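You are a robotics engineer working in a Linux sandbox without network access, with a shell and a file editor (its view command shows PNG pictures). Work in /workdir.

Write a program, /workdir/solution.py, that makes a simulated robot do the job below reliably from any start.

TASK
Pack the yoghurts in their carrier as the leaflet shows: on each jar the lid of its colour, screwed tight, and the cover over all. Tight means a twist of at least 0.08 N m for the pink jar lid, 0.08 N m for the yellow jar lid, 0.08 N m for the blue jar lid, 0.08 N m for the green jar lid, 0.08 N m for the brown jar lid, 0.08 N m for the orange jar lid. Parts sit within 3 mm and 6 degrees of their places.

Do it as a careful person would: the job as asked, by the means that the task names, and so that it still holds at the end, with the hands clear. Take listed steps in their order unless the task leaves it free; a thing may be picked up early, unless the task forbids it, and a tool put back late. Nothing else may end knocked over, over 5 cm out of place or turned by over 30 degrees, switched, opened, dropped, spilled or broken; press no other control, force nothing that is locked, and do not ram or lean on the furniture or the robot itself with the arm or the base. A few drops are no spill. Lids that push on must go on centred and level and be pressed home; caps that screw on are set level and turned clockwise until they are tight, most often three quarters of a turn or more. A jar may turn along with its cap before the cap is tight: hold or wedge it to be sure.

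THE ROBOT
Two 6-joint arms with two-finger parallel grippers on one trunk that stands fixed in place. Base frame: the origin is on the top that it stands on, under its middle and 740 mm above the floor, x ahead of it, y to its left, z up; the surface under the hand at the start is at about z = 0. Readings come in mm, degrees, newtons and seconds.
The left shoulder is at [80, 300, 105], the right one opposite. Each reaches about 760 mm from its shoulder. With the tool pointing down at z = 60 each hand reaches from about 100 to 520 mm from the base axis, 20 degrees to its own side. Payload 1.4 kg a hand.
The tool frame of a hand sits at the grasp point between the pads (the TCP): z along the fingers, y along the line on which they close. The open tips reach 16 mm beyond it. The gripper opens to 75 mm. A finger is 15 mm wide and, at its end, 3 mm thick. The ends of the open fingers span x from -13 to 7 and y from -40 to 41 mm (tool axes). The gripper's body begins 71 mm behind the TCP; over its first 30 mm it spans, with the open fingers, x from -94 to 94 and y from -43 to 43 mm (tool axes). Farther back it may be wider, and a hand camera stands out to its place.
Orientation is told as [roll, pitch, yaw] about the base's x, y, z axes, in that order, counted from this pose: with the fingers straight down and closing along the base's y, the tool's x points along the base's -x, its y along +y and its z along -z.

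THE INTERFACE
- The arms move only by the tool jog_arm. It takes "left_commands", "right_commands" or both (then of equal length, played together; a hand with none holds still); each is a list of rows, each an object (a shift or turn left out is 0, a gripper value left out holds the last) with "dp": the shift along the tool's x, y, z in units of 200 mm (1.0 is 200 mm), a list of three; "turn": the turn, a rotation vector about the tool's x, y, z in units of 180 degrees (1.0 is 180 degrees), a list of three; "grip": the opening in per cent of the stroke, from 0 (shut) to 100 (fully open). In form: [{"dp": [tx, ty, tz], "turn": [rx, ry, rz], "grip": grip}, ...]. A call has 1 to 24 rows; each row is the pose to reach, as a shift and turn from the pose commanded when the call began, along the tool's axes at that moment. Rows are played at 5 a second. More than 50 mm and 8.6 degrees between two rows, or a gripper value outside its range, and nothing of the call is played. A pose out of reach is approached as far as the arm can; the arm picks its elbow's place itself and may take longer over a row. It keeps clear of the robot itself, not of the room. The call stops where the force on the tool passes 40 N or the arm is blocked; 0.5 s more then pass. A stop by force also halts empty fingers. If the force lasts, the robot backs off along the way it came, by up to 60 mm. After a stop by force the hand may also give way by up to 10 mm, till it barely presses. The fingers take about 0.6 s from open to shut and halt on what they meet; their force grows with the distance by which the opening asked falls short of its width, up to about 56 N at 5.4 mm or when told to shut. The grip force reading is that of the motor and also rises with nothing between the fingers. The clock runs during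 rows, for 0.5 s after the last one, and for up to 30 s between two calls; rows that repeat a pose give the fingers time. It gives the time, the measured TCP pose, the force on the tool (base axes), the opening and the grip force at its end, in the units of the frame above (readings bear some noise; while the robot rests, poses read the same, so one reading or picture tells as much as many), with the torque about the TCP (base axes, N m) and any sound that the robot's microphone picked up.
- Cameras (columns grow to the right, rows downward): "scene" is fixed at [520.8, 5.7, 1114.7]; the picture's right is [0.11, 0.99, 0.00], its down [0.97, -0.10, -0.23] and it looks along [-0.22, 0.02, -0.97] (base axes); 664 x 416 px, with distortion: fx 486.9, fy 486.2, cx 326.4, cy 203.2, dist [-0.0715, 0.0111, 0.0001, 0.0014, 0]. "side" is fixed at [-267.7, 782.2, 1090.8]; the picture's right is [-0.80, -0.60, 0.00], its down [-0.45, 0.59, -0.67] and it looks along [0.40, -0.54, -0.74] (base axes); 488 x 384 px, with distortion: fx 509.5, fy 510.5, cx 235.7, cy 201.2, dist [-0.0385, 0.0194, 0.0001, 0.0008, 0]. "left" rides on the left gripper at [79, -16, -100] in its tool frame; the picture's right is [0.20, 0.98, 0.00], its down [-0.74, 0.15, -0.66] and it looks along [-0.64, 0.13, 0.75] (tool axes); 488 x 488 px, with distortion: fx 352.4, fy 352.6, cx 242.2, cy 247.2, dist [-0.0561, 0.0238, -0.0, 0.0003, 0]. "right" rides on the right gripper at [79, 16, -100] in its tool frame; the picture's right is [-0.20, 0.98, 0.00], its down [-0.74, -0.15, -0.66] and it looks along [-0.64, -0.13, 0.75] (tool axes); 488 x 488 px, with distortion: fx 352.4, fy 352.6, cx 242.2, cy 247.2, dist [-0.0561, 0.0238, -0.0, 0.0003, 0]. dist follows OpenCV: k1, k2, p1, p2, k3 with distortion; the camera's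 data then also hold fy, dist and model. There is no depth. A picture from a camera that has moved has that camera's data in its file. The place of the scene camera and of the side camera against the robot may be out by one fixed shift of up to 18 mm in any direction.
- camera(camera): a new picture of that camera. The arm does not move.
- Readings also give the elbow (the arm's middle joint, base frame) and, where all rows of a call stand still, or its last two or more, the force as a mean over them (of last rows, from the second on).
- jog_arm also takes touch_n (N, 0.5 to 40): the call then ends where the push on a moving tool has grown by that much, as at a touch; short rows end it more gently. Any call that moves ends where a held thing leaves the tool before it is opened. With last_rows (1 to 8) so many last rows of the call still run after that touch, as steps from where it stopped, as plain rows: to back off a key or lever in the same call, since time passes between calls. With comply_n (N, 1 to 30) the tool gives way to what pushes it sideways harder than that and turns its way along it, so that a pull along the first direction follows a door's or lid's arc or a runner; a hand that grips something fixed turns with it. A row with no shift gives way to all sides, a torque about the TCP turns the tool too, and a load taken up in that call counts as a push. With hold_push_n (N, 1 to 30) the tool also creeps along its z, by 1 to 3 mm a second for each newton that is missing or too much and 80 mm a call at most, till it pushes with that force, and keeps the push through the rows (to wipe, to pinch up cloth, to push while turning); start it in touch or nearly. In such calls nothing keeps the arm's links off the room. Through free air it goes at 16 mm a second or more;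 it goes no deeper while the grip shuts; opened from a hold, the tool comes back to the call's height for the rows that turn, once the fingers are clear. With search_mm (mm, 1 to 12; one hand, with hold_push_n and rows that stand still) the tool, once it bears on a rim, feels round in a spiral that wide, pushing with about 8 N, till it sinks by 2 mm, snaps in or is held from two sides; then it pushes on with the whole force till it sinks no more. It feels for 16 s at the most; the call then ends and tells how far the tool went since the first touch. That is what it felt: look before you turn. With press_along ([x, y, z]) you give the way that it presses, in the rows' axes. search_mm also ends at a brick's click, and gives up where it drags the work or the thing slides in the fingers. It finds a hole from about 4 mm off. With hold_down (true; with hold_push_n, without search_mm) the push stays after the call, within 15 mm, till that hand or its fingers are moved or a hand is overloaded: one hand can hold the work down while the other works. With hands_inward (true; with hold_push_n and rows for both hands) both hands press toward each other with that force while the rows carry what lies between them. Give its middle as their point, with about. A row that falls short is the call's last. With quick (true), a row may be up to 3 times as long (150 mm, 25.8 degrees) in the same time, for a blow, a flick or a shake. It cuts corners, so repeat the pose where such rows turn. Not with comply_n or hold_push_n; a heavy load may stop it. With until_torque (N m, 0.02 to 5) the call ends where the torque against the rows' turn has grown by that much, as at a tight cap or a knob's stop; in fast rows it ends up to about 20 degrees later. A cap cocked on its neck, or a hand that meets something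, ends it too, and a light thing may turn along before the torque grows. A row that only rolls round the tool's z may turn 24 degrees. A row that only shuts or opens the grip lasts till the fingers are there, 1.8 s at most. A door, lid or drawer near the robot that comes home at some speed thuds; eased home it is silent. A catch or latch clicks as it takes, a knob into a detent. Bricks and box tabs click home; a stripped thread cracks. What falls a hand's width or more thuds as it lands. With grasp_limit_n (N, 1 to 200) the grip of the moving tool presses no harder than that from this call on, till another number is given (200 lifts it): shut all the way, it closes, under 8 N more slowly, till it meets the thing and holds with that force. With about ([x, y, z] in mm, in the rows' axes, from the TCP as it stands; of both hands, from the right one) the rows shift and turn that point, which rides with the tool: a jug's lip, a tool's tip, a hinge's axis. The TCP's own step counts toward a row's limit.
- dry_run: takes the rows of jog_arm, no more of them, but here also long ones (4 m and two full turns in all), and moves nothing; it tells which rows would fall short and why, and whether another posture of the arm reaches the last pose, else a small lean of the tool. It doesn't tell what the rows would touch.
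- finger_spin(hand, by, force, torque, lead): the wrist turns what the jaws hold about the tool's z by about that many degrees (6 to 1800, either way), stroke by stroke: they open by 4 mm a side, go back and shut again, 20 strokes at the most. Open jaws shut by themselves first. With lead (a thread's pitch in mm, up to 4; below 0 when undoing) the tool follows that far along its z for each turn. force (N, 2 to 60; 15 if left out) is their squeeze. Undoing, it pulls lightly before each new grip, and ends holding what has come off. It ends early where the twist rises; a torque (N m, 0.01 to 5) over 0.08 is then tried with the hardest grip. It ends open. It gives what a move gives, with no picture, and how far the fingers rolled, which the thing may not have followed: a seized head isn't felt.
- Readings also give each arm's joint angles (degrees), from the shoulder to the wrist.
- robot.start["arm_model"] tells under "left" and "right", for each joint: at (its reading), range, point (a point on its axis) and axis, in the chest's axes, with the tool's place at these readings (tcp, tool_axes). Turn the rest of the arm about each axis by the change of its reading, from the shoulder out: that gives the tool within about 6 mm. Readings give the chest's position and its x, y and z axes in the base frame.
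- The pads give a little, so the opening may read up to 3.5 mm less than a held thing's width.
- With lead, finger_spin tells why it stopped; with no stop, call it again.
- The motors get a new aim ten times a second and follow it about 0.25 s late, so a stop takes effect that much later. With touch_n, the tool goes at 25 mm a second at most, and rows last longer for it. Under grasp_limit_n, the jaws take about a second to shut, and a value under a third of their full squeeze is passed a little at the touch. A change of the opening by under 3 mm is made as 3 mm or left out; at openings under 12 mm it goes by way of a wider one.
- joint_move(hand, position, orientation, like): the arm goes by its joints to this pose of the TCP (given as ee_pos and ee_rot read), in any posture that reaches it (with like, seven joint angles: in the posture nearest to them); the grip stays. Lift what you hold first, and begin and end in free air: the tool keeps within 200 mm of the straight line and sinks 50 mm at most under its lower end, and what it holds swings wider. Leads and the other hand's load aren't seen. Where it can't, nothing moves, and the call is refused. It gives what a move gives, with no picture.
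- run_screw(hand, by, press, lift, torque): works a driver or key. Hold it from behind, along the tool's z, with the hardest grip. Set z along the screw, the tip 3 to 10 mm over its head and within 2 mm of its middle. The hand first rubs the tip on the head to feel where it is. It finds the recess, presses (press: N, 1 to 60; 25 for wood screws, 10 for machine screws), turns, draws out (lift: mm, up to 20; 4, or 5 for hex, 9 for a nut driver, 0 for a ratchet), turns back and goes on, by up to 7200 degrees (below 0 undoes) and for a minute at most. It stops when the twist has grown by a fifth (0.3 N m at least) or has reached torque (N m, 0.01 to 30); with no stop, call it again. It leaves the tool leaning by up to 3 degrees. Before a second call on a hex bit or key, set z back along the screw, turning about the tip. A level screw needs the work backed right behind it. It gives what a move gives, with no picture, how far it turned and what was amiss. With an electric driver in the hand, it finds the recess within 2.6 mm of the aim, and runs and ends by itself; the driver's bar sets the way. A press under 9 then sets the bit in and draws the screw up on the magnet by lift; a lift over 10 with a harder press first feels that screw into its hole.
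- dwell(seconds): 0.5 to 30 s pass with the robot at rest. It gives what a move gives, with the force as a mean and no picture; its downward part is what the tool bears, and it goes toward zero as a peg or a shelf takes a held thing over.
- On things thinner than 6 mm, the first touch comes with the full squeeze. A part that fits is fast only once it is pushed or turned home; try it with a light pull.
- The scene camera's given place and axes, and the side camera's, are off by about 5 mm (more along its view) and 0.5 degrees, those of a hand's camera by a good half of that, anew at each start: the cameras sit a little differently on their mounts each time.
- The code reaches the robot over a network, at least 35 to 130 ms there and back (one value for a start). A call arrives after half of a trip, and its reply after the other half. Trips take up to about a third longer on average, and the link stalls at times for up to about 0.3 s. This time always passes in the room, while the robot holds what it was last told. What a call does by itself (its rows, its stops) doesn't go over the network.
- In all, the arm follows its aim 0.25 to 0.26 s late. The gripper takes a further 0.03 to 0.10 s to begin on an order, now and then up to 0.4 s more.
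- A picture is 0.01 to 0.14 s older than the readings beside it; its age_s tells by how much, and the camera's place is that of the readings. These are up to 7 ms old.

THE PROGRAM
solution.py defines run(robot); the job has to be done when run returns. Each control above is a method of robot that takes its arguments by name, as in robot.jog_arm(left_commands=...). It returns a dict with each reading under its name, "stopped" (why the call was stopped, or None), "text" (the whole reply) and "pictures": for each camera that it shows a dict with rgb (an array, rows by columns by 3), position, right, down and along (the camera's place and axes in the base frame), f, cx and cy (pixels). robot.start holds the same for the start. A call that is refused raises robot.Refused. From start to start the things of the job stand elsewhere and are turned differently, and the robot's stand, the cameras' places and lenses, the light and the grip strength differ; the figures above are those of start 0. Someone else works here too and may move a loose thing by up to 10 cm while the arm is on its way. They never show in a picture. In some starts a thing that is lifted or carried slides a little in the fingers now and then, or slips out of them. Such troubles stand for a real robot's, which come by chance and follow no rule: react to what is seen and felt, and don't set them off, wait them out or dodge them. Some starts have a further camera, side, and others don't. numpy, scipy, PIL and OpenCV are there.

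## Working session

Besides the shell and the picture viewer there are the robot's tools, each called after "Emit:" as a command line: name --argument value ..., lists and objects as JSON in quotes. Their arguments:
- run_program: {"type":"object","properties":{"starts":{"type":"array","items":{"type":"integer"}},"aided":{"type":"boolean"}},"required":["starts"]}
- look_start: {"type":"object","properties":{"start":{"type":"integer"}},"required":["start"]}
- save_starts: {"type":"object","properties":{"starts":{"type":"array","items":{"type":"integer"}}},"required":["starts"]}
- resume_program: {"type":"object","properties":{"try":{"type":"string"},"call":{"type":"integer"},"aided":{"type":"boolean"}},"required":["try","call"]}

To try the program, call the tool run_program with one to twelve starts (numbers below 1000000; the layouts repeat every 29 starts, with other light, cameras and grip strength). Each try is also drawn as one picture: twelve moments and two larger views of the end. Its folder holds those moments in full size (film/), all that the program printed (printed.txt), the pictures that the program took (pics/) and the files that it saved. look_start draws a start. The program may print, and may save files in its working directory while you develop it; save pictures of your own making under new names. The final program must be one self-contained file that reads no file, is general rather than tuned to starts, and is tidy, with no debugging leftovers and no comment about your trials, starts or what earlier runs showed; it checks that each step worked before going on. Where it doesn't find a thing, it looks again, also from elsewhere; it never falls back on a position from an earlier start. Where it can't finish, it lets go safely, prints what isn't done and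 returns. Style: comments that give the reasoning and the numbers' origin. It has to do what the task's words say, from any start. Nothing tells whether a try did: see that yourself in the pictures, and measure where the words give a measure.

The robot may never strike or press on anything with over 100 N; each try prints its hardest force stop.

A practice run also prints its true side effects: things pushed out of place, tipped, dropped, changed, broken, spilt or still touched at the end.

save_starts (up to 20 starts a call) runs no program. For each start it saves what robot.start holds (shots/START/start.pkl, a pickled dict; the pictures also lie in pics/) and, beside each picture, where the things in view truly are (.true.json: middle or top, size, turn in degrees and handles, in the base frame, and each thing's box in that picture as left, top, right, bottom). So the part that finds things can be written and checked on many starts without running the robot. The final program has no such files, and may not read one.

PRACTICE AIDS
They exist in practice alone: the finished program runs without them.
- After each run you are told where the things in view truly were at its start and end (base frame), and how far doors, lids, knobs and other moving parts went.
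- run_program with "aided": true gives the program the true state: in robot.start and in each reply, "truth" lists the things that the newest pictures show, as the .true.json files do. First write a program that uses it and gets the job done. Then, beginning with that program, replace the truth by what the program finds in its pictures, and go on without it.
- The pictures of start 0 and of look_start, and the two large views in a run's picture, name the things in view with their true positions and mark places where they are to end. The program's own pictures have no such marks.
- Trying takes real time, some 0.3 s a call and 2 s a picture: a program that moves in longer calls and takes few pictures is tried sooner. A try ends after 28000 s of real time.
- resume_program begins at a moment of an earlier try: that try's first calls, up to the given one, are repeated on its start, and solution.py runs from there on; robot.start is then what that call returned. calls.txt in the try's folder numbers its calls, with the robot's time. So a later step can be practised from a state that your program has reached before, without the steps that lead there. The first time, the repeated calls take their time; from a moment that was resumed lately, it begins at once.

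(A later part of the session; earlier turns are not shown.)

```bash
cd /workdir; cat src/80_pack.py
```

```text
# ---------------------------------------------------------------- doing the job

RIM = {'jar': 30., 'lid': 10.5, 'cover': 10.}   # how high over its seat each kind stands if it misses the opening
ENTRY = {'jar': 18., 'lid': 0., 'cover': -4.}   # the height first aimed at: the soft arm then pushes with 5 N at most
STUCK = {'jar': 25., 'lid': 7.5, 'cover': 4.}   # a lid that has gone over the neck rests on the thread, at 4.5
TIGHTENING = .15                                # N m; the task asks for 0.08, and the reading is rough
THREAD = 455.                                   # as measured, a lid gets tight after so many degrees
STROKE_ROW = 7.5
EMPTY = 6.                                      # fingers closer than this hold nothing


def thread_height(lid):
    return max(1 - lid.turned / THREAD, 0) * (LID_LOOSE - LID_TIGHT)


class Packer(Tracker):
    """Brings each thing to its seat, looking before every step and checking after it."""

    def seat(self, thing):
        return self.carrier.at @ seat_of(thing)

    def height(self, arm):
        """How high over its seat the held thing is."""
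        return (inv(self.seat(arm.held)) @ arm.tool @ arm.grip)[2, 3]

    def is_seated(self, thing, at):
        """A jar that is not home is off by a centimetre or more, and one on its head shows its band that much too
        low. If the cover is not home, a corner of it stands that much too high."""
        off = inv(self.seat(thing)) @ at
        if thing is self.cover:
            return norm(off[:2, 3]) < 7 and off[2, 3] + abs(off[2, :2]) @ COVER_HALF[:2] < 7
        return norm(off[:2, 3]) < 8 and abs(off[2, 3]) < 6 and tilt(off) < 8

    def check_surroundings(self, place):
        for thing in self.room.things:
            if thing.doubted and thing.at is not None and min(p.distance(place) for p in thing.prisms()) < 170:
                raise Trouble(f'the {thing.name} is not where it was')

    def check_carrier(self, view):
        if not self.track_carrier(view):
            self.carrier.doubt()
        if self.carrier.doubted:
            raise Trouble('the carrier is not where it was')

    def holder(self, thing):
        return next((arm for arm in self.arms if arm.held is thing), None)

    def check_hold(self, arm, squarely=True):
        """A thing that was taken askew, or has slid to its neck, can still be carried and set down."""
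        thing = arm.held
        if arm.width < EMPTY:
            raise Trouble(f'the {thing.name} is not in the hand')
        if not arm.holds_squarely and squarely:
            raise Trouble(f'the {thing.name} is not held squarely')
        if arm.holds_squarely and thing.askew(arm.grip) > 4:
            arm.grip = thing.squared(arm.grip)

    def release(self, arm, opening):
        thing, at = arm.held, arm.tool @ arm.grip
        arm.set_opening(opening)
        arm.held, thing.at = None, at

    def shut(self, arm, thing):
        grip = inv(arm.tool) @ thing.at
        arm.set_opening(0, grasp_limit_n=GRASPS[thing.kind].force)
        arm.held, arm.grip, thing.at = thing, shift(y=-grip[1, 3]) @ grip, None         # shutting has centred it
        if not arm.holds_squarely and (thing.askew(grip) < 5 or arm.width < 44):
            self.release(arm, opening_for(thing, grip))
            thing.doubted = thing.seat is None
            raise Trouble(f'the fingers did not shut on the {thing.name} as they should')
        self.check_hold(arm, False)

    def grasp(self, arm, thing, grasp):
        """Takes the hand from the standoff to its grasp and shuts it there."""
        tool = thing.at @ grasp
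        if np.isinf(way_costs(self.room, arm, thing, tool[None], BACKING_OUT[:2], opening_for(thing, inv(grasp)))[0]):
            raise Trouble(f'the way to the {thing.name} is not free')
        arm.steer(tool)
        self.shut(arm, thing)

    def take(self, arm, thing, grasp, views):
        self.travel(arm, arm.solve(thing.at @ grasp @ shift(z=-STANDOFF)), opening_for(thing, inv(grasp)))
        for leeway in 10, 5:
            before, views = thing.at, views + [self.shoot(arm)]
            if not self.track(thing, views) or norm((thing.at - before)[:3, 3]) > leeway:
                thing.doubt()
            self.check_surroundings(before[:3, 3])
            arm.steer(thing.at @ grasp @ shift(z=-30), 4)
        self.grasp(arm, thing, grasp)
        if thing is self.cover:
            arm.nudge(z=50, step=8)
        else:
            arm.nudge(z=12, step=6)
            arm.straight(arm.forward(arm.q_aim) @ shift(z=12 - STANDOFF))
        view = self.look_at_load(arm)
        if view and thing.kind == 'jar':
            arm.grip = inv(view.tool) @ self.weigh_mouth(thing, view.tool @ arm.grip, [view])

    def look_at_load(self, arm):
        """Gives the view, if it shows the held lid or jar well."""
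        self.check_hold(arm, False)
        view = None if arm.has_cover else self.shoot(arm)
        return view if view and self.track_held(view) else None

    def let_go(self, arm, opening):
        """Eases the strain in the soft arm first, or the hand would jump as it opens."""
        arm.held.doubts = 0
        arm.straight(arm.tool)
        self.release(arm, opening)
        arm.straight(arm.tool @ shift(z=-STANDOFF))

    def set_down(self, arm, at):
        thing = arm.held
        self.travel(arm, arm.solve(shift(z=8) @ at @ inv(arm.grip) @ shift(z=10 - STANDOFF)))
        self.look_at_load(arm)
        self.check_surroundings(at[:3, 3])
        arm.steer(shift(z=14) @ at @ inv(arm.grip))
        arm.nudge(z=-24 if thing.kind == 'jar' else -20, step=5)        # a jar's weight has to leave the arm too
        self.let_go(arm, opening_for(thing, arm.grip))
        thing.at = at

    def watch_cover(self, holder, guess):
        """The cover fills the picture of the hand that holds it, so the other arm looks at it and the carrier."""
        watcher = next(arm for arm in self.arms if arm is not holder)
        views = [] if watcher.parked else [self.shoot(watcher)]
        tried = []
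        for _ in range(3):
            for view in views or self.look_closely(self.seat(self.cover)[:3, 3], self.cover, tried, watcher):
                self.check_carrier(view)
                at = self.track_cover(view, guess, holder.tool if holder.held else None)
                if at is not None:
                    return at
                tried.append(view.at[:3, 3])
            views = []
        raise Trouble('the cover was not seen over the carrier')

    def look_at_work(self, arm):
        """One picture shows both the held thing and the carrier, so that the errors of the arm that takes it cancel."""
        self.check_hold(arm)
        if arm.has_cover:
            arm.grip = inv(arm.tool) @ self.watch_cover(arm, arm.tool @ arm.grip)
        else:
            view = self.shoot(arm)
            self.track_held(view)
            self.check_carrier(view)

    def over_seat(self, arm, turned, height):
        """The tool's pose when it holds its thing so high over the seat, and turned so far against it."""
        return self.seat(arm.held) @ shift(z=height) @ turn(2, turned) @ inv(arm.grip)

    def approach(self, arm, turned):
        """Brings the held thing over its seat, with a look at the carrier from a safe height first."""
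        hover = HOVER[arm.held.kind]
        lookouts = raised(arm.solve(self.over_seat(arm, turned, hover)), np.arange(2, 24, 2))
        good = (altitude(arm, lookouts, arm.load()) > SAFE_HEIGHT + 4) & (arm.slack(lookouts) > 0)
        self.travel(arm, lookouts[np.argmax(good)])
        self.look_at_work(arm)
        self.move(arm, arm.solve(self.over_seat(arm, turned, hover)))
        self.line_up(arm, turned, hover)

    def line_up(self, arm, turned, height):
        """What is left after this is small enough to be put right on the way down."""
        for _ in range(3):
            arm.settle(self.over_seat(arm, turned, height))
            self.look_at_work(arm)
            off = untwist(inv(self.over_seat(arm, turned, height) @ arm.grip) @ arm.tool @ arm.grip)
            if norm(off[:2]) < 3 and norm(off[3:]) < 2:
                return

    def sink(self, arm, turned, height):
        arm.glide([self.over_seat(arm, turned, z) for z in np.linspace(self.height(arm), height, 4)])

    def feel_round(self, arm):
        """Rubs the thing round on the rim. The circles are wide, as friction keeps it some 5 mm behind its aim."""
        share = np.arange(1, 49) / 48
        radius, way = 10 * np.sin(np.pi * share), 4 * 2 * np.pi * share
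        middle = pose(p=(arm.tool @ arm.grip)[:3, 3])
        moves = shift(radius * np.cos(way), radius * np.sin(way)) @ turn(2, .25 * radius * np.sin(2.5 * way))
        q = arm.solve(middle @ moves @ inv(middle) @ arm.forward(arm.q_aim))
        if np.isfinite(q).all():
            arm.follow_rows(arm.clamp(q))

    def insert(self, arm, turned):
        thing = arm.held
        self.sink(arm, turned, ENTRY[thing.kind])
        if self.height(arm) > STUCK[thing.kind]:
            self.feel_round(arm)
        if self.height(arm) > STUCK[thing.kind] and not arm.has_cover:
            raise Trouble(f'the {thing.name} stands on the rim')

    def seat_jar(self, arm, turned):
        jar = arm.held
        self.insert(arm, turned)
        arm.nudge(z=-self.height(arm) - 6, step=5)
        if self.height(arm) > 5:
            raise Trouble(f'the {jar.name} sticks in its pocket')
        self.let_go(arm, 62)
        view = self.shoot(arm)
        self.track_carrier(view)
        jar.at = self.seat(jar) @ turn(2, turned)
        if refit(jar, jar.at, [view], staying_near(jar.at, 1.5, 1), self.in_the_way(jar), (3, 2, 1))[1] < .4:
            jar.doubted = True
            raise Trouble(f'the {jar.name} is not seen in its pocket')
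        jar.seat = seat_of(jar)

    def seat_cover(self, arm, turned):
        self.insert(arm, turned)
        self.look_at_work(arm)
        if not self.is_seated(self.cover, arm.tool @ arm.grip):
            self.feel_round(arm)
            self.look_at_work(arm)
        if not self.is_seated(self.cover, arm.tool @ arm.grip):
            raise Trouble('the cover is not down on the carrier')
        self.let_go(arm, FULL_OPENING)
        self.cover.at = self.watch_cover(arm, self.cover.at)
        if not self.is_seated(self.cover, self.cover.at):
            raise Trouble('the cover did not stay down')
        self.cover.seat = seat_of(self.cover)

    def arc(self, arm, lid, start, angles):
        """Joint angles that take the tool from a pose clockwise round a lid's axis, as far as there is room."""
        seat = self.seat(lid)
        tools = seat @ turn(2, -angles) @ inv(seat) @ start
        q = arm.solve(tools)
        gap = self.room.clearance(arm, q, GRASPS['lid'].opening, ignore=[lid, self.jars[lid.colour]])
        return q[np.cumprod((gap > 0) & (arm.slack(arm.solve(tools @ shift(z=-STANDOFF))) > -1)) > 0]

    def stroke(self, arm):
        """The rows of a clockwise stroke. It aims 3 mm low, to push lightly and to follow the lid down its thread."""
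        seat = self.seat(arm.held)
        start = inv(seat) @ arm.tool
        start[:3, 3] -= (*(start @ arm.grip)[:2, 3], 3)
        return self.arc(arm, arm.held, seat @ start, STROKE_ROW * np.arange(1, 25))

    def swing_back(self, arm):
        """Opens the fingers, goes back round the lid and takes it again."""
        lid, grasp = arm.held, inv(arm.grip)
        middle = inv(self.seat(lid)) @ arm.tool @ arm.grip
        expected = thread_height(lid)
        lid.at = self.seat(lid) @ shift(z=np.clip(middle[2, 3], expected - 2, expected + 2)) @ turn(2, heading(middle))
        count = int(np.clip((THREAD - lid.turned + 60) / STROKE_ROW, 8, 24))
        q = self.arc(arm, lid, lid.at @ grasp, -STROKE_ROW * np.arange(1, count + 1))
        arm.held = None
        arm.set_opening(GRASPS['lid'].opening)
        if len(q) < 4:
            raise Trouble(f'there is no room to turn the {lid.name}')
        lid.at = lid.at @ turn(2, STROKE_ROW * len(q))
        arm.follow_rows(q)
        arm.steer(lid.at @ grasp, 2.5)
        self.shut(arm, lid)

    def tighten(self, arm):
        """Turns the lid until it stalls twice in a row. The wrist's friction can feign one stop, and a lid that
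        stalls well before the thread's end has to do so again in a fresh grip."""
        lid, stalls = arm.held, 0
        for _ in range(24):
            if len(self.stroke(arm)) < 4 or stalls > 1:
                self.swing_back(arm)
            q, before = self.stroke(arm), arm.tool
            if not len(q):
                break
            stopped = arm.play(q, until_torque=TIGHTENING)
            angle = wrap(-heading(arm.tool @ inv(before)) - 90, 360) + 90
            lid.turned += angle
            self.check_hold(arm)
            stalls = 0 if not stopped or 'torque' not in stopped else stalls + 1 if angle < 12 else 1
            if stalls > (1 if lid.turned > THREAD - 50 else 3):
                lid.tight = True
                return self.let_go(arm, GRASPS['lid'].opening)
            if lid.turned > 2 * THREAD:
                lid.seat, lid.turned = None, 0.
                raise Trouble(f'the {lid.name} does not catch on its thread')
        raise Trouble(f'the {lid.name} does not get tight')

    def seat_lid(self, arm, turned):
        self.insert(arm, turned)
        arm.held.seat = seat_of(arm.held)
        self.tighten(arm)

    def regrip_lid(self, lid):
        """Takes a lid that is on its jar in the way that allows the longest stroke."""
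        options, grasps = [], GRASPS['lid']
        for arm in self.arms:
            costs = way_costs(self.room, arm, lid, variants(lid, self.seat(lid)[None], grasps.poses)[0], BACKING_OUT,
                              grasps.opening)
            costs += grasps.costs[:, None] + 4 * crowding(stroke_steps(costs), 12) + arm.parked
            grasp, turned = np.unravel_index(np.argmin(costs), costs.shape)
            options.append((costs.min(), arm, variants(lid, pose()[None], grasps.poses)[0, grasp, turned]))
        _, arm, grasp = min(options, key=lambda option: option[0])
        self.travel(arm, arm.solve(self.seat(lid) @ grasp @ shift(z=-STANDOFF)), grasps.opening)
        self.check_carrier(self.shoot(arm))
        lid.at = self.seat(lid) @ shift(z=thread_height(lid))
        self.grasp(arm, lid, grasp)
        return arm

    def fetch(self, plan):
        """Takes a thing from where it lies, after a look by the arm that is to take it and from another side."""
        thing = plan.thing
        arm, grasp = plan.pick() or (None, None)
        camera = [] if arm is None else [(thing.at @ grasp @ shift(z=-STANDOFF) @ told_eye(arm.side))[:3, 3]]
        views = self.locate(thing, arm, camera)
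        choice = plan.pick()
        if choice is not None:
            self.take(choice[0], thing, choice[1], views)
        return choice and choice[0]

    def deliver(self, arm, plan, may_pack):
        thing, choice = arm.held, plan.place(arm, may_pack and arm.holds_squarely)
        if choice is None:
            raise Trouble(f'there is no place for the {thing.name}')
        packs, at = choice
        if not packs:
            return self.set_down(arm, at)
        turned = heading(inv(self.seat(thing)) @ at)
        self.approach(arm, turned)
        {'jar': self.seat_jar, 'lid': self.seat_lid, 'cover': self.seat_cover}[thing.kind](arm, turned)

    def make_room(self, thing, setbacks):
        """Sets aside a loose thing without which this one could be taken."""
        loose = [other for other in self.room.things if other not in (thing, self.carrier) and other.seat is None
                 and other.at is not None and norm((other.at - thing.at)[:3, 3]) < 260]
        for other in sorted(loose, key=lambda other: norm((other.at - thing.at)[:3, 3])):
            at, other.at = other.at, None
            helps = Plan(self.room, thing, self.seat(thing)).pick()
            other.at = at
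            plan = Plan(self.room, other, None, setbacks, thing.at[:3, 3])
            if helps and plan.pick() and self.fetch(plan):
                return self.deliver(self.holder(other), plan, False)
        raise Trouble(f'there is no way to take the {thing.name}')

    def empty_hands(self, setbacks, but=None):
        for arm in self.arms:
            if arm.held not in (None, but):
                self.deliver(arm, Plan(self.room, arm.held, None, setbacks), False)

    def back_off(self, arm):
        """After trouble the hand rises. It first lets go of a lid that is on its thread, which would take the jar
        along, and opens if it has lost its load."""
        thing = arm.held
        if thing and thing.seat is not None:
            self.release(arm, GRASPS[thing.kind].opening)
        elif thing:
            arm.set_opening(0, grasp_limit_n=GRASPS[thing.kind].force)
            if arm.width < EMPTY:
                self.release(arm, 40)
                thing.at[2, 3], thing.doubted, thing.evidence = min(thing.at[2, 3], 60), True, 0.
        start, shares = arm.tool, np.array([.3, .6, 1])
        if altitude(arm, arm.q, arm.load()) < SAFE_HEIGHT:
            for up, back in ([(68, 0)] if arm.has_cover else []) + (
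                    [(40, 0), (25, 20), (0, 40)] if arm.held else [(0, 45), (20, 25), (30, 0)]):
                q = arm.solve(shift(z=up * shares) @ start @ shift(z=-back * shares))
                if (arm.slack(q) > 0).all():
                    return arm.play(arm.rows_along([arm.q_aim, arm.solve(start), *q], 12))

    def persist(self, step, done, attempts):
        """Repeats a step, which is told the number of setbacks so far, until something is done."""
        setbacks = 0
        for _ in range(attempts):
            if done():
                break
            try:
                step(setbacks)
            except Trouble as trouble:
                print(trouble)
                setbacks += 1
                for arm in self.arms:
                    self.back_off(arm)

    def advance(self, thing, setbacks):
        """Does whatever comes next on a thing's way into the carrier."""
        self.review()
        self.empty_hands(setbacks, but=thing)
        if thing.seat is not None:
            return self.tighten(self.regrip_lid(thing))
        arm = self.holder(thing)
        if not arm and thing.at is None:
            self.locate(thing)
        if not arm and thing.kind != 'lid' and self.is_seated(thing, thing.at):
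            thing.seat = seat_of(thing)
            return
        plan = Plan(self.room, thing, self.seat(thing), setbacks)
        thing.misses = thing.misses + 1 if arm else 0
        arm = arm or self.fetch(plan)
        if not arm:
            return self.make_room(thing, setbacks)
        self.deliver(arm, plan, thing.misses < (6 if arm.has_cover else 3))        # then a fresh grip may help

    def pack(self, thing):
        self.persist(lambda setbacks: self.advance(thing, setbacks), lambda: thing.done, 14)
        self.carrier.doubts = 0

    def pack_all(self):
        """In the leaflet's order: the jars, their lids, the cover. What fails gets a second chance before the next
        stage, as it may be easier once its neighbours are gone."""
        for stage in self.jars, self.lids:
            for thing in 2 * list(stage.values()):
                if not thing.done and (stage is self.jars or self.jars[thing.colour].done):
                    self.pack(thing)
        if all(lid.done for lid in self.lids.values()):
            self.pack(self.cover)

    def finish(self):
        """Leaves the hands empty and out of the way."""
        self.persist(self.empty_hands, lambda: len(self.free_arms()) == len(self.arms), 6)
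        for arm in self.free_arms():
            self.persist(lambda _: self.park(arm), lambda: arm.parked, 3)


def run(robot):
    packer = Packer(robot)
    packer.persist(lambda _: packer.survey(), lambda: packer.room.board is not None, 2)
    if packer.room.board is not None:
        packer.pack_all()
    packer.finish()
    undone = [thing.name for thing in (*packer.jars.values(), *packer.lids.values(), packer.cover) if not thing.done]
    print('Not done: ' + ', '.join(undone) if undone else 'All is packed.')
```

```bash
cd /workdir; cat src/40_view.py src/45_carrier.py
```

```text
# ---------------------------------------------------------------- pictures

def told_eye(side):
    """The told pose of a hand camera in the tool frame (x right, y down, z along its view)."""
    return twist((78.6, -16.2, -99., -34.33, -27.98, 74.72) if side > 0 else (78.6, 16.3, -99.4, -29.49, -36.2, 96.87))


def sample(image, pixels):
    flat = np.clip(pixels.reshape(-1, 2), -1, 4000).astype(np.float32)
    count = len(flat)
    flat = np.resize(flat, (count // 1000 + 1, 1000, 2))        # remap takes no very long rows
    values = cv2.remap(image, flat, None, cv2.INTER_LINEAR, borderMode=cv2.BORDER_REPLICATE)
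    return values.reshape((-1,) + image.shape[2:])[:count].reshape(pixels.shape[:-1] + image.shape[2:])


# Measured tints. Each spreads along a line, from its glossy to its shaded look.
TINTS = {'pink': ((.45, .22), (.68, .3)), 'yellow': ((.06, -.6), (.2, -1.5)), 'blue': ((-.16, .42), (-.47, .7)),
         'green': ((-.4, -.5), (-.7, -.72)), 'brown': ((.3, -.13), (.44, -.38)), 'orange': ((.42, -.55), (.66, -1.15)),
         'sheen': ((.33, -.17), (.45, -.5)), 'grey to wood': ((-.15, .18), (.21, -.3)),
         'berry yoghurts': ((-.01, .28), (.19, .08)), 'green and yellow yoghurt': ((-.05, -.23), (.06, -.3)),
         'chocolate yoghurt': ((.15, -.1), (.24, -.22))}


def off_line(tints, start, end):
    x, y, (dx, dy) = tints[..., 0] - start[0], tints[..., 1] - start[1], (end[0] - start[0], end[1] - start[1])
    along = np.clip((x * dx + y * dy) / (dx * dx + dy * dy), 0, 1)
    return np.hypot(x - along * dx, y - along * dy)


class View:
    """One picture of a hand camera."""

    recent = collections.OrderedDict()          # images made from pictures; keeping all would fill the memory

    def __init__(self, arm, picture, blockers=()):
        self.arm, self.opening = arm, arm.width
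        if arm.held and arm.held.kind == 'lid':
            self.opening += 6                   # its flanks show just in front of the fingers and must not be masked
        self.blockers = list(blockers)          # prisms round the parts of the robot that hide things from it
        self.rgb = picture['rgb']
        self.focal = np.array([picture['f'], picture.get('fy', picture['f'])])
        self.centre = np.array([picture['cx'], picture['cy']])
        self.distortion = np.asarray(picture.get('dist', np.zeros(5)), float)
        told = pose(np.c_[picture['right'], picture['down'], picture['along']], picture['position'])
        self.q_read = inverse(arm.told_base, told @ inv(told_eye(arm.side)))
        self.update()

    def update(self):
        """Works out what depends on the arm's calibration."""
        self.eye = twist(self.arm.mount) @ told_eye(self.arm.side)
        self.tool = self.arm.forward(self.q_read + self.arm.offsets)
        self.at = self.tool @ self.eye
        self.stamp, self.colours = object(), None

    def pixels(self, points):
        """Where points given in the camera's frame show in the picture."""
        xy = points[..., :2] / np.maximum(points[..., 2:], 1)
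        x, y = xy[..., 0], xy[..., 1]
        k1, k2, p1, p2 = self.distortion[:4]
        r2 = np.minimum(x * x + y * y, 2)       # beyond the picture's corners the polynomial means nothing
        k = 1 + k1 * r2 + k2 * r2 * r2
        bent = np.stack([x * k + 2 * p1 * x * y + p2 * (r2 + 2 * x * x),
                         y * k + p1 * (r2 + 2 * y * y) + 2 * p2 * x * y], -1)
        return np.where(points[..., 2:] > 1, bent * self.focal + self.centre, -1000.)

    def project(self, points):
        return self.pixels((points - self.at[:3, 3]) @ self.at[:3, :3])

    def rays(self, pixels):
        K = np.array([[self.focal[0], 0, self.centre[0]], [0, self.focal[1], self.centre[1]], [0, 0, 1]])
        xy = cv2.undistortPoints(np.reshape(pixels, (-1, 1, 2)).astype(float), K, self.distortion)[:, 0]
        return np.c_[xy, np.ones(len(xy))] @ self.at[:3, :3].T

    def on_level(self, pixels, z):
        """The points at height z that show at these pixels."""
        rays = self.rays(pixels)
        return self.at[:3, 3] + rays * ((z - self.at[2, 3]) / np.minimum(rays[:, 2], -1e-3))[:, None]

    def cached(self, key, make):
        key = self.stamp, key
        View.recent[key] = image = View.recent.pop(key) if key in View.recent else make()
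        if len(View.recent) > 45:
            View.recent.popitem(last=False)
        return image

    def hand_mask(self):
        """1 where the picture shows the room, 0 on the fingers, their rail and the picture's rim."""
        mask = np.zeros(self.rgb.shape[:2], np.uint8)
        mask[2:-2, 2:-2] = 1
        parts = [np.array([(x, sign * (self.opening / 2 + y), z) for z, least, thickness in pair
                           for x in (least, FINGER_EDGE) for y in (0, thickness)])
                 for sign in (-1, 1) for pair in zip(FINGER[:-1], FINGER[1:])]
        parts.append(np.array(combinations((-94, 9), (-62, 62), (-70, -100))).T)
        for corners in parts:
            seen = self.pixels(carry(inv(self.eye), corners))
            hull = cv2.convexHull(np.round(seen).astype(np.int32))
            cv2.fillConvexPoly(mask, hull, 0)
            cv2.polylines(mask, [hull], True, 0, 5 if self.arm.mount.any() else 24)
        return mask.astype(np.float32)

    @property
    def free(self):
        return self.cached('free', self.hand_mask)

    @property
    def smooth(self):
        return self.cached('smooth', lambda: cv2.GaussianBlur(self.rgb.astype(np.float32), (0, 0), .7))

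    @property
    def lightness(self):
        """High on white things only, whatever the exposure: the log of the weakest colour."""
        return self.cached('lightness', lambda: np.log(self.smooth.min(2) + 20))

    @property
    def tint(self):
        """The logs of red and of blue over green: zero on white, and much the same in light and shade."""
        def make():
            logs = np.log(self.smooth + 4) - self.arm.white
            return (logs[..., ::2] - logs[..., 1:2]).astype(np.float32)
        return self.cached('tint', make)

    @property
    def blueness(self):
        return self.cached('blueness', lambda: self.tint[..., 1] - self.tint[..., 0])

    def likeness(self, pixels):
        """1 where the picture looks as it does at these pixels, in colour and lightness."""
        logs = self.cached('logs', lambda: np.log(self.smooth + 10))
        look = np.round(20 * np.median(sample(logs, pixels), 0)) / 20
        return self.cached(tuple(look), lambda: np.exp(-5 * ((logs - look) ** 2).sum(2)))

    def sort_colours(self):
        away = {key: off_line(self.tint, *ends) for key, ends in TINTS.items()}
        # Orange under a sheen has the tint of brown, but brown is darker than most of a picture.
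        bright = np.log((self.smooth[..., 0] + 4) / np.float32(np.percentile(self.smooth[::4, ::4, 0] + 4, 75)))
        away['brown'] += .6 * np.maximum(bright + .2, 0)
        away['orange'] = np.minimum(away['orange'], away.pop('sheen') + .6 * np.maximum(-bright, 0))
        first = second = np.full_like(bright, np.inf)
        for values in away.values():
            first, second = np.minimum(first, values), np.minimum(second, np.maximum(first, values))
        for key in POCKETS:
            other = np.where(away[key] > first, first, second)
            yield key, (255 * np.clip(1.8 * other / (other + away[key] + .01) - .45, 0, 1)).astype(np.uint8)

    def colour(self, name):
        """1 where the picture has the colour of this lid and label, falling to 0 toward any other known tint."""
        self.colours = self.colours or dict(self.sort_colours())
        return self.cached(name, lambda: self.colours[name] / np.float32(255))


def sweet_poses(arm, target, distances):
    """Tool poses from which the camera sees the target in the part of its picture that the fingers leave free."""
    target = np.asarray(target, float)
    outward = target - arm.base
    bearing, slant, spin, distance = combinations(np.arange(-180, 180, 20), (0, 12, 24, 36, 48, 60),
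                                                  np.arange(-180, 180, 30), distances)
    ray = rot(2, np.degrees(np.arctan2(outward[1], outward[0])) + bearing) @ rot(1, -slant)
    R = ray @ rot(2, spin) @ DOWN @ rot(1, 21)  # that part lies 21 degrees off the tool's z
    camera = target + distance[:, None] * ray[..., 2]
    return pose(R, camera - R @ told_eye(arm.side)[:3, 3])


# ---------------------------------------------------------------- fitting a shape's edges to pictures

class Edges:
    """Points on edges of a shape, in its own frame, with each edge's direction and a way toward the side on which
    the image is high. A step of less than `least` in the image counts as no edge.

    With `sharp`, any change of colour in the picture counts as a step as long as the image is high beside it."""

    def __init__(self, points, along, inward, image, least, weight=1., sharp=False):
        self.points, self.along, self.inward = points, along, inward
        self.image, self.least, self.weight, self.sharp = image, least, weight, sharp


def hidden(view, points, prisms):
    """Which points lie behind one of the prisms. Each line of sight is probed where it passes the prism."""
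    way, length = unit(view.at[:3, 3] - points), norm(view.at[:3, 3] - points)
    result = np.zeros(len(points), bool)
    for prism in [*prisms, *view.blockers]:
        offset, size = prism.at[:3, 3] - points, norm(prism.half)
        along = (offset * way).sum(1)
        near = np.flatnonzero((norm(offset - along[:, None] * way) < size) & (along > -size) & ~result)
        if len(near):
            steps = np.clip(along[near, None] + np.linspace(-size, size, 19), 4, length[near, None])
            result[near] = (prism.distance(points[near, None] + way[near, None] * steps[..., None]) < 1.5).any(1)
    return result


def seek_edges(view, at, edges, reach, prisms):
    """Looks across each edge for the steepest step within reach (pixels).

    Gives the points that can be seen, the pixels of their steps, the normals there, and which have a step."""
    points = carry(at, edges.points)
    pixels = view.project(points)
    along = unit(view.project(points + edges.along @ at[:3, :3].T) - pixels)
    normals = along[:, ::-1] * [1, -1]
    inward = view.project(points + edges.inward @ at[:3, :3].T) - pixels
    normals *= np.where((inward * normals).sum(1) < 0, -1, 1)[:, None]
    pitch = max(.5, reach / 8)
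    offsets = np.arange(-round(reach / pitch) - 3, round(reach / pitch) + 4) * pitch
    across = pixels[:, None] + offsets[:, None] * normals[:, None]
    free = sample(view.free, across) > .99
    seen = free[:, abs(offsets) < 2.1].all(1) & ~hidden(view, points, prisms)
    profile = sample(edges.image, across)
    steps = profile[:, 4:] - profile[:, :-4]
    if edges.sharp:
        rgb = sample(view.smooth, across)
        inner = sample(edges.image, across[:, 4:] + normals[:, None])
        steps = inner * norm(rgb[:, 4:] - rgb[:, :-4]) / (rgb.mean((1, 2)) + 20)[:, None]
    steps *= free[:, 4:] & free[:, :-4]
    offsets = offsets[2:-2]
    k = 1 + (steps * (1 - .4 * (offsets / reach) ** 2))[:, 1:-1].argmax(1)          # prefer the nearer of two steps
    before, peak, after = (steps[np.arange(len(k)), k + d] for d in (-1, 0, 1))
    offset = offsets[k] + pitch * np.clip(.5 * (before - after) / np.minimum(before - 2 * peak + after, -1e-6), -1, 1)
    return edges.points[seen], (pixels + offset[:, None] * normals)[seen], normals[seen], (peak > edges.least)[seen]


NUDGES = np.array([twist(x) for x in np.r_[np.zeros((1, 6)), .1 * np.eye(6)]])


def snap(at, views, outline, reaches, prior=None, prisms=()):
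    """Moves a pose until the shape's edges lie on steps in the views, searching ever less far (reaches, in mm).

    outline(at, view) lists the shape's Edges; prior(poses) gives further residuals, in standard deviations. The
    last view is trusted; calibration leaves each of the others about 2 mm off against it.
    Returns the pose, and for each view how many edge points lie on a step and how many can be seen."""
    shifts = np.zeros((len(views), 3))
    stiffness = np.r_[[.004] * 6, [1 / 2 ** 2] * (shifts.size - 3), [1e6] * 3]
    for reach in reaches:
        found = []
        for k, view in enumerate(views):
            own = at @ shift(*shifts[k])
            far = max(reach * view.focal[0] / max(norm(at[:3, 3] - view.at[:3, 3]), 60), 2)         # in pixels
            found += [(k, far, edges.weight, *seek_edges(view, own, edges, far, prisms))
                      for edges in outline(own, view) if len(edges.points)]
        for _ in range(3):
            near = at @ NUDGES
            parts = [] if prior is None else [(len(views) - 1, prior(near))]
            for k, far, weight, points, steps, normals, good in found:
                pixels = views[k].project(carry(near, points[good] + shifts[k]))
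                miss = ((pixels - steps[good]) * normals[good]).sum(-1)
                # Errors along an edge are alike, so a point is trusted to 1.5 pixels only; far ones are outliers.
                parts.append((k, miss * weight / 1.5 / np.sqrt(1 + (miss[0] / (.25 * far)) ** 2)))
            curvature, gradient = np.diag(stiffness), stiffness * np.r_[np.zeros(6), shifts.ravel()]
            for k, rows in parts:
                slopes = np.zeros((len(stiffness), rows.shape[1]))
                slopes[:6] = (rows[1:] - rows[0]) / .1
                slopes[6 + 3 * k:9 + 3 * k] = slopes[:3]
                curvature += slopes @ slopes.T
                gradient += slopes @ rows[0]
            step = -np.linalg.solve(curvature, gradient)
            at, shifts = at @ twist(step[:6]), shifts + step[6:].reshape(-1, 3)
    support = np.zeros((len(views), 2))
    for k, far, weight, points, steps, normals, good in found:
        miss = ((views[k].project(carry(at, points + shifts[k])) - steps) * normals).sum(-1)
        support[k] += weight * np.array([(good & (abs(miss) < .6 * far)).sum(), len(points)])
    return at, support


def staying_near(at, mm, degrees):
    """A prior for poses close to this one."""
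    def residuals(poses):
        off = inv(at) @ poses
        return np.c_[off[:, :3, 3] / mm, np.degrees(off[:, (2, 0, 1), (1, 2, 0)]) / degrees]
    return residuals


def rectangle(half_x, half_y, z, spacing, middle=(0, 0)):
    """Points along a level rectangle's sides, with the outward normals there."""
    points, normals = [], []
    for normal in np.array([(1, 0), (-1, 0), (0, 1), (0, -1)]):
        half = abs(normal[::-1]) @ (half_x, half_y)
        for t in np.linspace(5 - half, half - 5, max(int(2 * half / spacing), 2)):
            points.append((*(middle + normal * (half_x, half_y) + t * abs(normal[::-1])), z))
            normals.append((*normal, 0.))
    return np.array(points), np.array(normals)


UP = np.array([0., 0., 1.])


# ---------------------------------------------------------------- the carrier, and calibration on it
# Measured in pictures: a 224 x 152 top with six square pockets, on a base that is 6 mm wider all round.

POCKET_HALF, POCKET_FLOOR, LEDGE = 26.1, -12., 8.
CARRIER_TOP = np.array([112., 76., 18.])
# The leaflet's "from above" picture: pink, yellow, blue in the far row, green, brown, orange in the near one.
POCKETS = {'pink': (-76, 40), 'yellow': (0, 40), 'blue': (76, 40),
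           'green': (-76, -40), 'brown': (0, -40), 'orange': (76, -40)}
POCKET_RIMS = [np.concatenate(part) for part in
               zip(*(rectangle(POCKET_HALF, POCKET_HALF, CARRIER_TOP[2], 8, middle) for middle in POCKETS.values()))]
TOP_RIM = rectangle(*CARRIER_TOP, 12)
CARRIER_Z = 2 * BOARD_HALF[2] + CARRIER_HALF[2]


def facing(at, view, points, normals):
    """The cosine between each normal and the way to the camera."""
    return (unit(carry(inv(at), view.at[None, :3, 3]) - points) * normals).sum(-1)


def carrier_outline(at, view):
    points, normals = POCKET_RIMS
    edges = [Edges(points, np.cross(normals, UP), normals, view.lightness, .035)]
    points, normals = TOP_RIM
    edges.append(Edges(points, np.cross(normals, UP), -normals, view.lightness, .035))
    return edges


def carrier_guesses(view, count):
    """Poses at which the picture, flattened onto the level of the carrier's top, looks most like that top."""
    cell, half = 5., 28
    x, y = np.meshgrid(np.arange(40, 760, cell), np.arange(-520, 520, cell), indexing='ij')
    pixels = view.project(np.stack([x, y, np.full_like(x, CARRIER_Z + CARRIER_TOP[2])], -1))
    free = (sample(view.free, pixels) > .5).astype(np.float32)
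    flat = sample(cv2.GaussianBlur(view.lightness, (0, 0), 2), pixels) * free
    grid = np.stack(np.meshgrid(*[np.arange(-half, half + 1) * cell] * 2, indexing='ij'), -1)
    guesses = []
    for yaw in np.arange(-160, 20, 6):
        u, v = np.moveaxis(abs(grid @ rot(2, yaw)[:2, :2]), -1, 0)
        inside = ((u < 112) & (v < 76)).astype(np.float32)
        white = inside * ~((abs(wrap(u, 76)) < 25) & (abs(v - 40) < 25))
        area, bright, total, on_white, squares = (
            cv2.filter2D(image, -1, kernel, borderType=cv2.BORDER_CONSTANT) for image, kernel in
            ((free, inside), (free, white), (flat, inside), (flat, white), (flat * flat, inside)))
        area = np.maximum(area, 1)
        spread = np.maximum(squares - total ** 2 / area, 0) + .005 * area
        match = (on_white - total * bright / area) / np.sqrt(spread * np.maximum(bright - bright ** 2 / area, 1))
        match *= np.sqrt(area / inside.sum())
        peaks = np.argwhere((match == cv2.dilate(match, np.ones((9, 9)))) & (match > .25))
        guesses += [(match[i, j], x[i, j], y[i, j], yaw) for i, j in peaks]
    chosen = []
    for guess in sorted(guesses, reverse=True):
        if len(chosen) < count and all(np.hypot(guess[1] - c[1], guess[2] - c[2]) > 20 or
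                                       abs(wrap(guess[3] - c[3], 180)) > 8 for c in chosen):
            chosen.append(guess)
    return [shift(x, y, CARRIER_Z) @ turn(2, yaw) for _, x, y, yaw in chosen]


def see_carrier(view, expected=None, search=True, prisms=lambda at: (), outline=carrier_outline):
    """The carrier's pose as this view shows it, or None."""
    def lying_flat(poses):
        return np.c_[np.degrees(poses[:, :2, 2]) / 3, (poses[:, 2, 3] - CARRIER_Z) / 8] * view.arm.mount.any()

    def fit(guess, reaches):
        at, support = snap(guess, [view], outline, reaches, lying_flat, prisms(guess))
        on_steps, seen = support[0]
        plausible = tilt(at) < 12 and abs(at[2, 3] - CARRIER_Z) < 45 and on_steps > max(40, .6 * seen)
        return (3 * on_steps - 2 * seen, at) if plausible else (-np.inf, None)

    if expected is not None:
        at = fit(expected, (5, 3, 1.5, 1, 1))[1]
        if at is not None or not search:
            return at
    guesses = carrier_guesses(view, 8)
    if expected is not None:
        guesses += [expected @ shift(x, y) for x, y in zip(*combinations((-18, 0, 18), (-18, 0, 18)))]
        guesses = [at @ turn(2, 180 * np.round(heading(inv(at) @ expected) / 180)) for at in guesses]
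    fits = [fit(guess, (16, 12, 8, 5, 3, 1.5, 1)) for guess in guesses]
    return max(fits, key=lambda f: f[0], default=(0, None))[1]


def white_of(sightings):
    """The log of the colour of the carrier's white top in these views."""
    strip = np.array([(x, 0, CARRIER_TOP[2]) for x in range(-100, 101, 10)])
    colours = np.concatenate([sample(view.rgb, pixels)[sample(view.free, pixels) > .9]
                              for view, at in sightings for pixels in [view.pixels(carry(at, strip))]]) + 4.
    return np.median(np.log(colours / colours[:, 1:2]), 0)


def errors_of(arm, z):
    """An arm's joint offsets, camera mount and base for 15 numbers given in standard deviations.

    The spreads were measured: most of the error lies in the wrist, and whatever the offsets are, the tool's place
    reads about right in the posture in which the arm starts."""
    offsets = z[:6] * (.7, .6, .7, 3, 1.5, 2.2)
    mount = z[6:12] * (2.5, 2.5, 2.5, .3, .3, .3)
    moved = forward(arm.told_base, arm.first_q + offsets) - forward(arm.told_base, arm.first_q)
    return offsets, mount, arm.told_base - moved[:3, 3] + (-2.5, -1.5, 0) + 2 * z[12:]


def calibrate(arms, sightings):
    """Finds each arm's errors from views of the carrier, and gives the carrier's last pose.

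    A sighting is a view with the carrier's pose in its camera's frame. All must put the carrier at one place, or at
    two if it was moved in between."""
    noise = np.array([.5, .5, .5, .15, .15, .15])
    seen = np.array([at for _, at in sightings])
    rough = np.array([view.at for view, _ in sightings]) @ seen
    halves = np.round((heading(rough) - heading(rough[-1])) / 180)      # the carrier looks the same both ways round
    seen, rough = seen @ turn(2, 180 * halves), rough @ turn(2, 180 * halves)
    q_read = np.array([view.q_read for view, _ in sightings])
    owner = np.array([arms.index(view.arm) for view, _ in sightings])

    def solve(first_after):
        def places(z):
            return np.array([shift(*rough[k, :2, 3], CARRIER_Z) @ turn(2, heading(rough[k])) @
                             twist(part * [30, 30, .6, .4, .4, 5]) for k, part in ((0, z[30:36]), (-1, z[36:]))])

        def residuals(z):
            miss = inv(places(z))[(np.arange(len(seen)) >= first_after).astype(int)]
            for k, arm in enumerate(arms):
                offsets, mount, base = errors_of(arm, z[15 * k:15 * k + 15])
                own = owner == k
                miss[own] = (miss[own] @ forward(base, q_read[own] + offsets) @ twist(mount) @
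                             told_eye(arm.side) @ seen[own])
            turns = Rotation.from_matrix(miss[:, :3, :3]).as_rotvec(degrees=True)
            return np.r_[(np.c_[miss[:, :3, 3], turns] / noise).ravel(), z]

        rough_fit = least_squares(residuals, np.zeros(42), loss='soft_l1', f_scale=3, max_nfev=15)
        fit = least_squares(residuals, rough_fit.x, loss='cauchy', f_scale=3, max_nfev=15)
        return fit.cost + (15 if first_after else 0), fit.x, places(fit.x)[1]

    best = solve(0)
    if best[0] > 15 + 5 * len(seen):            # noise alone costs about 3 a view
        best = min([best] + [solve(k) for k in range(1, len(seen))], key=lambda fit: fit[0])
    for k, arm in enumerate(arms):
        arm.offsets, arm.mount, arm.base = errors_of(arm, best[1][15 * k:15 * k + 15])
        if k in owner:
            arm.white = white_of([sighting for sighting in sightings if sighting[0].arm is arm])
    return best[2]
```

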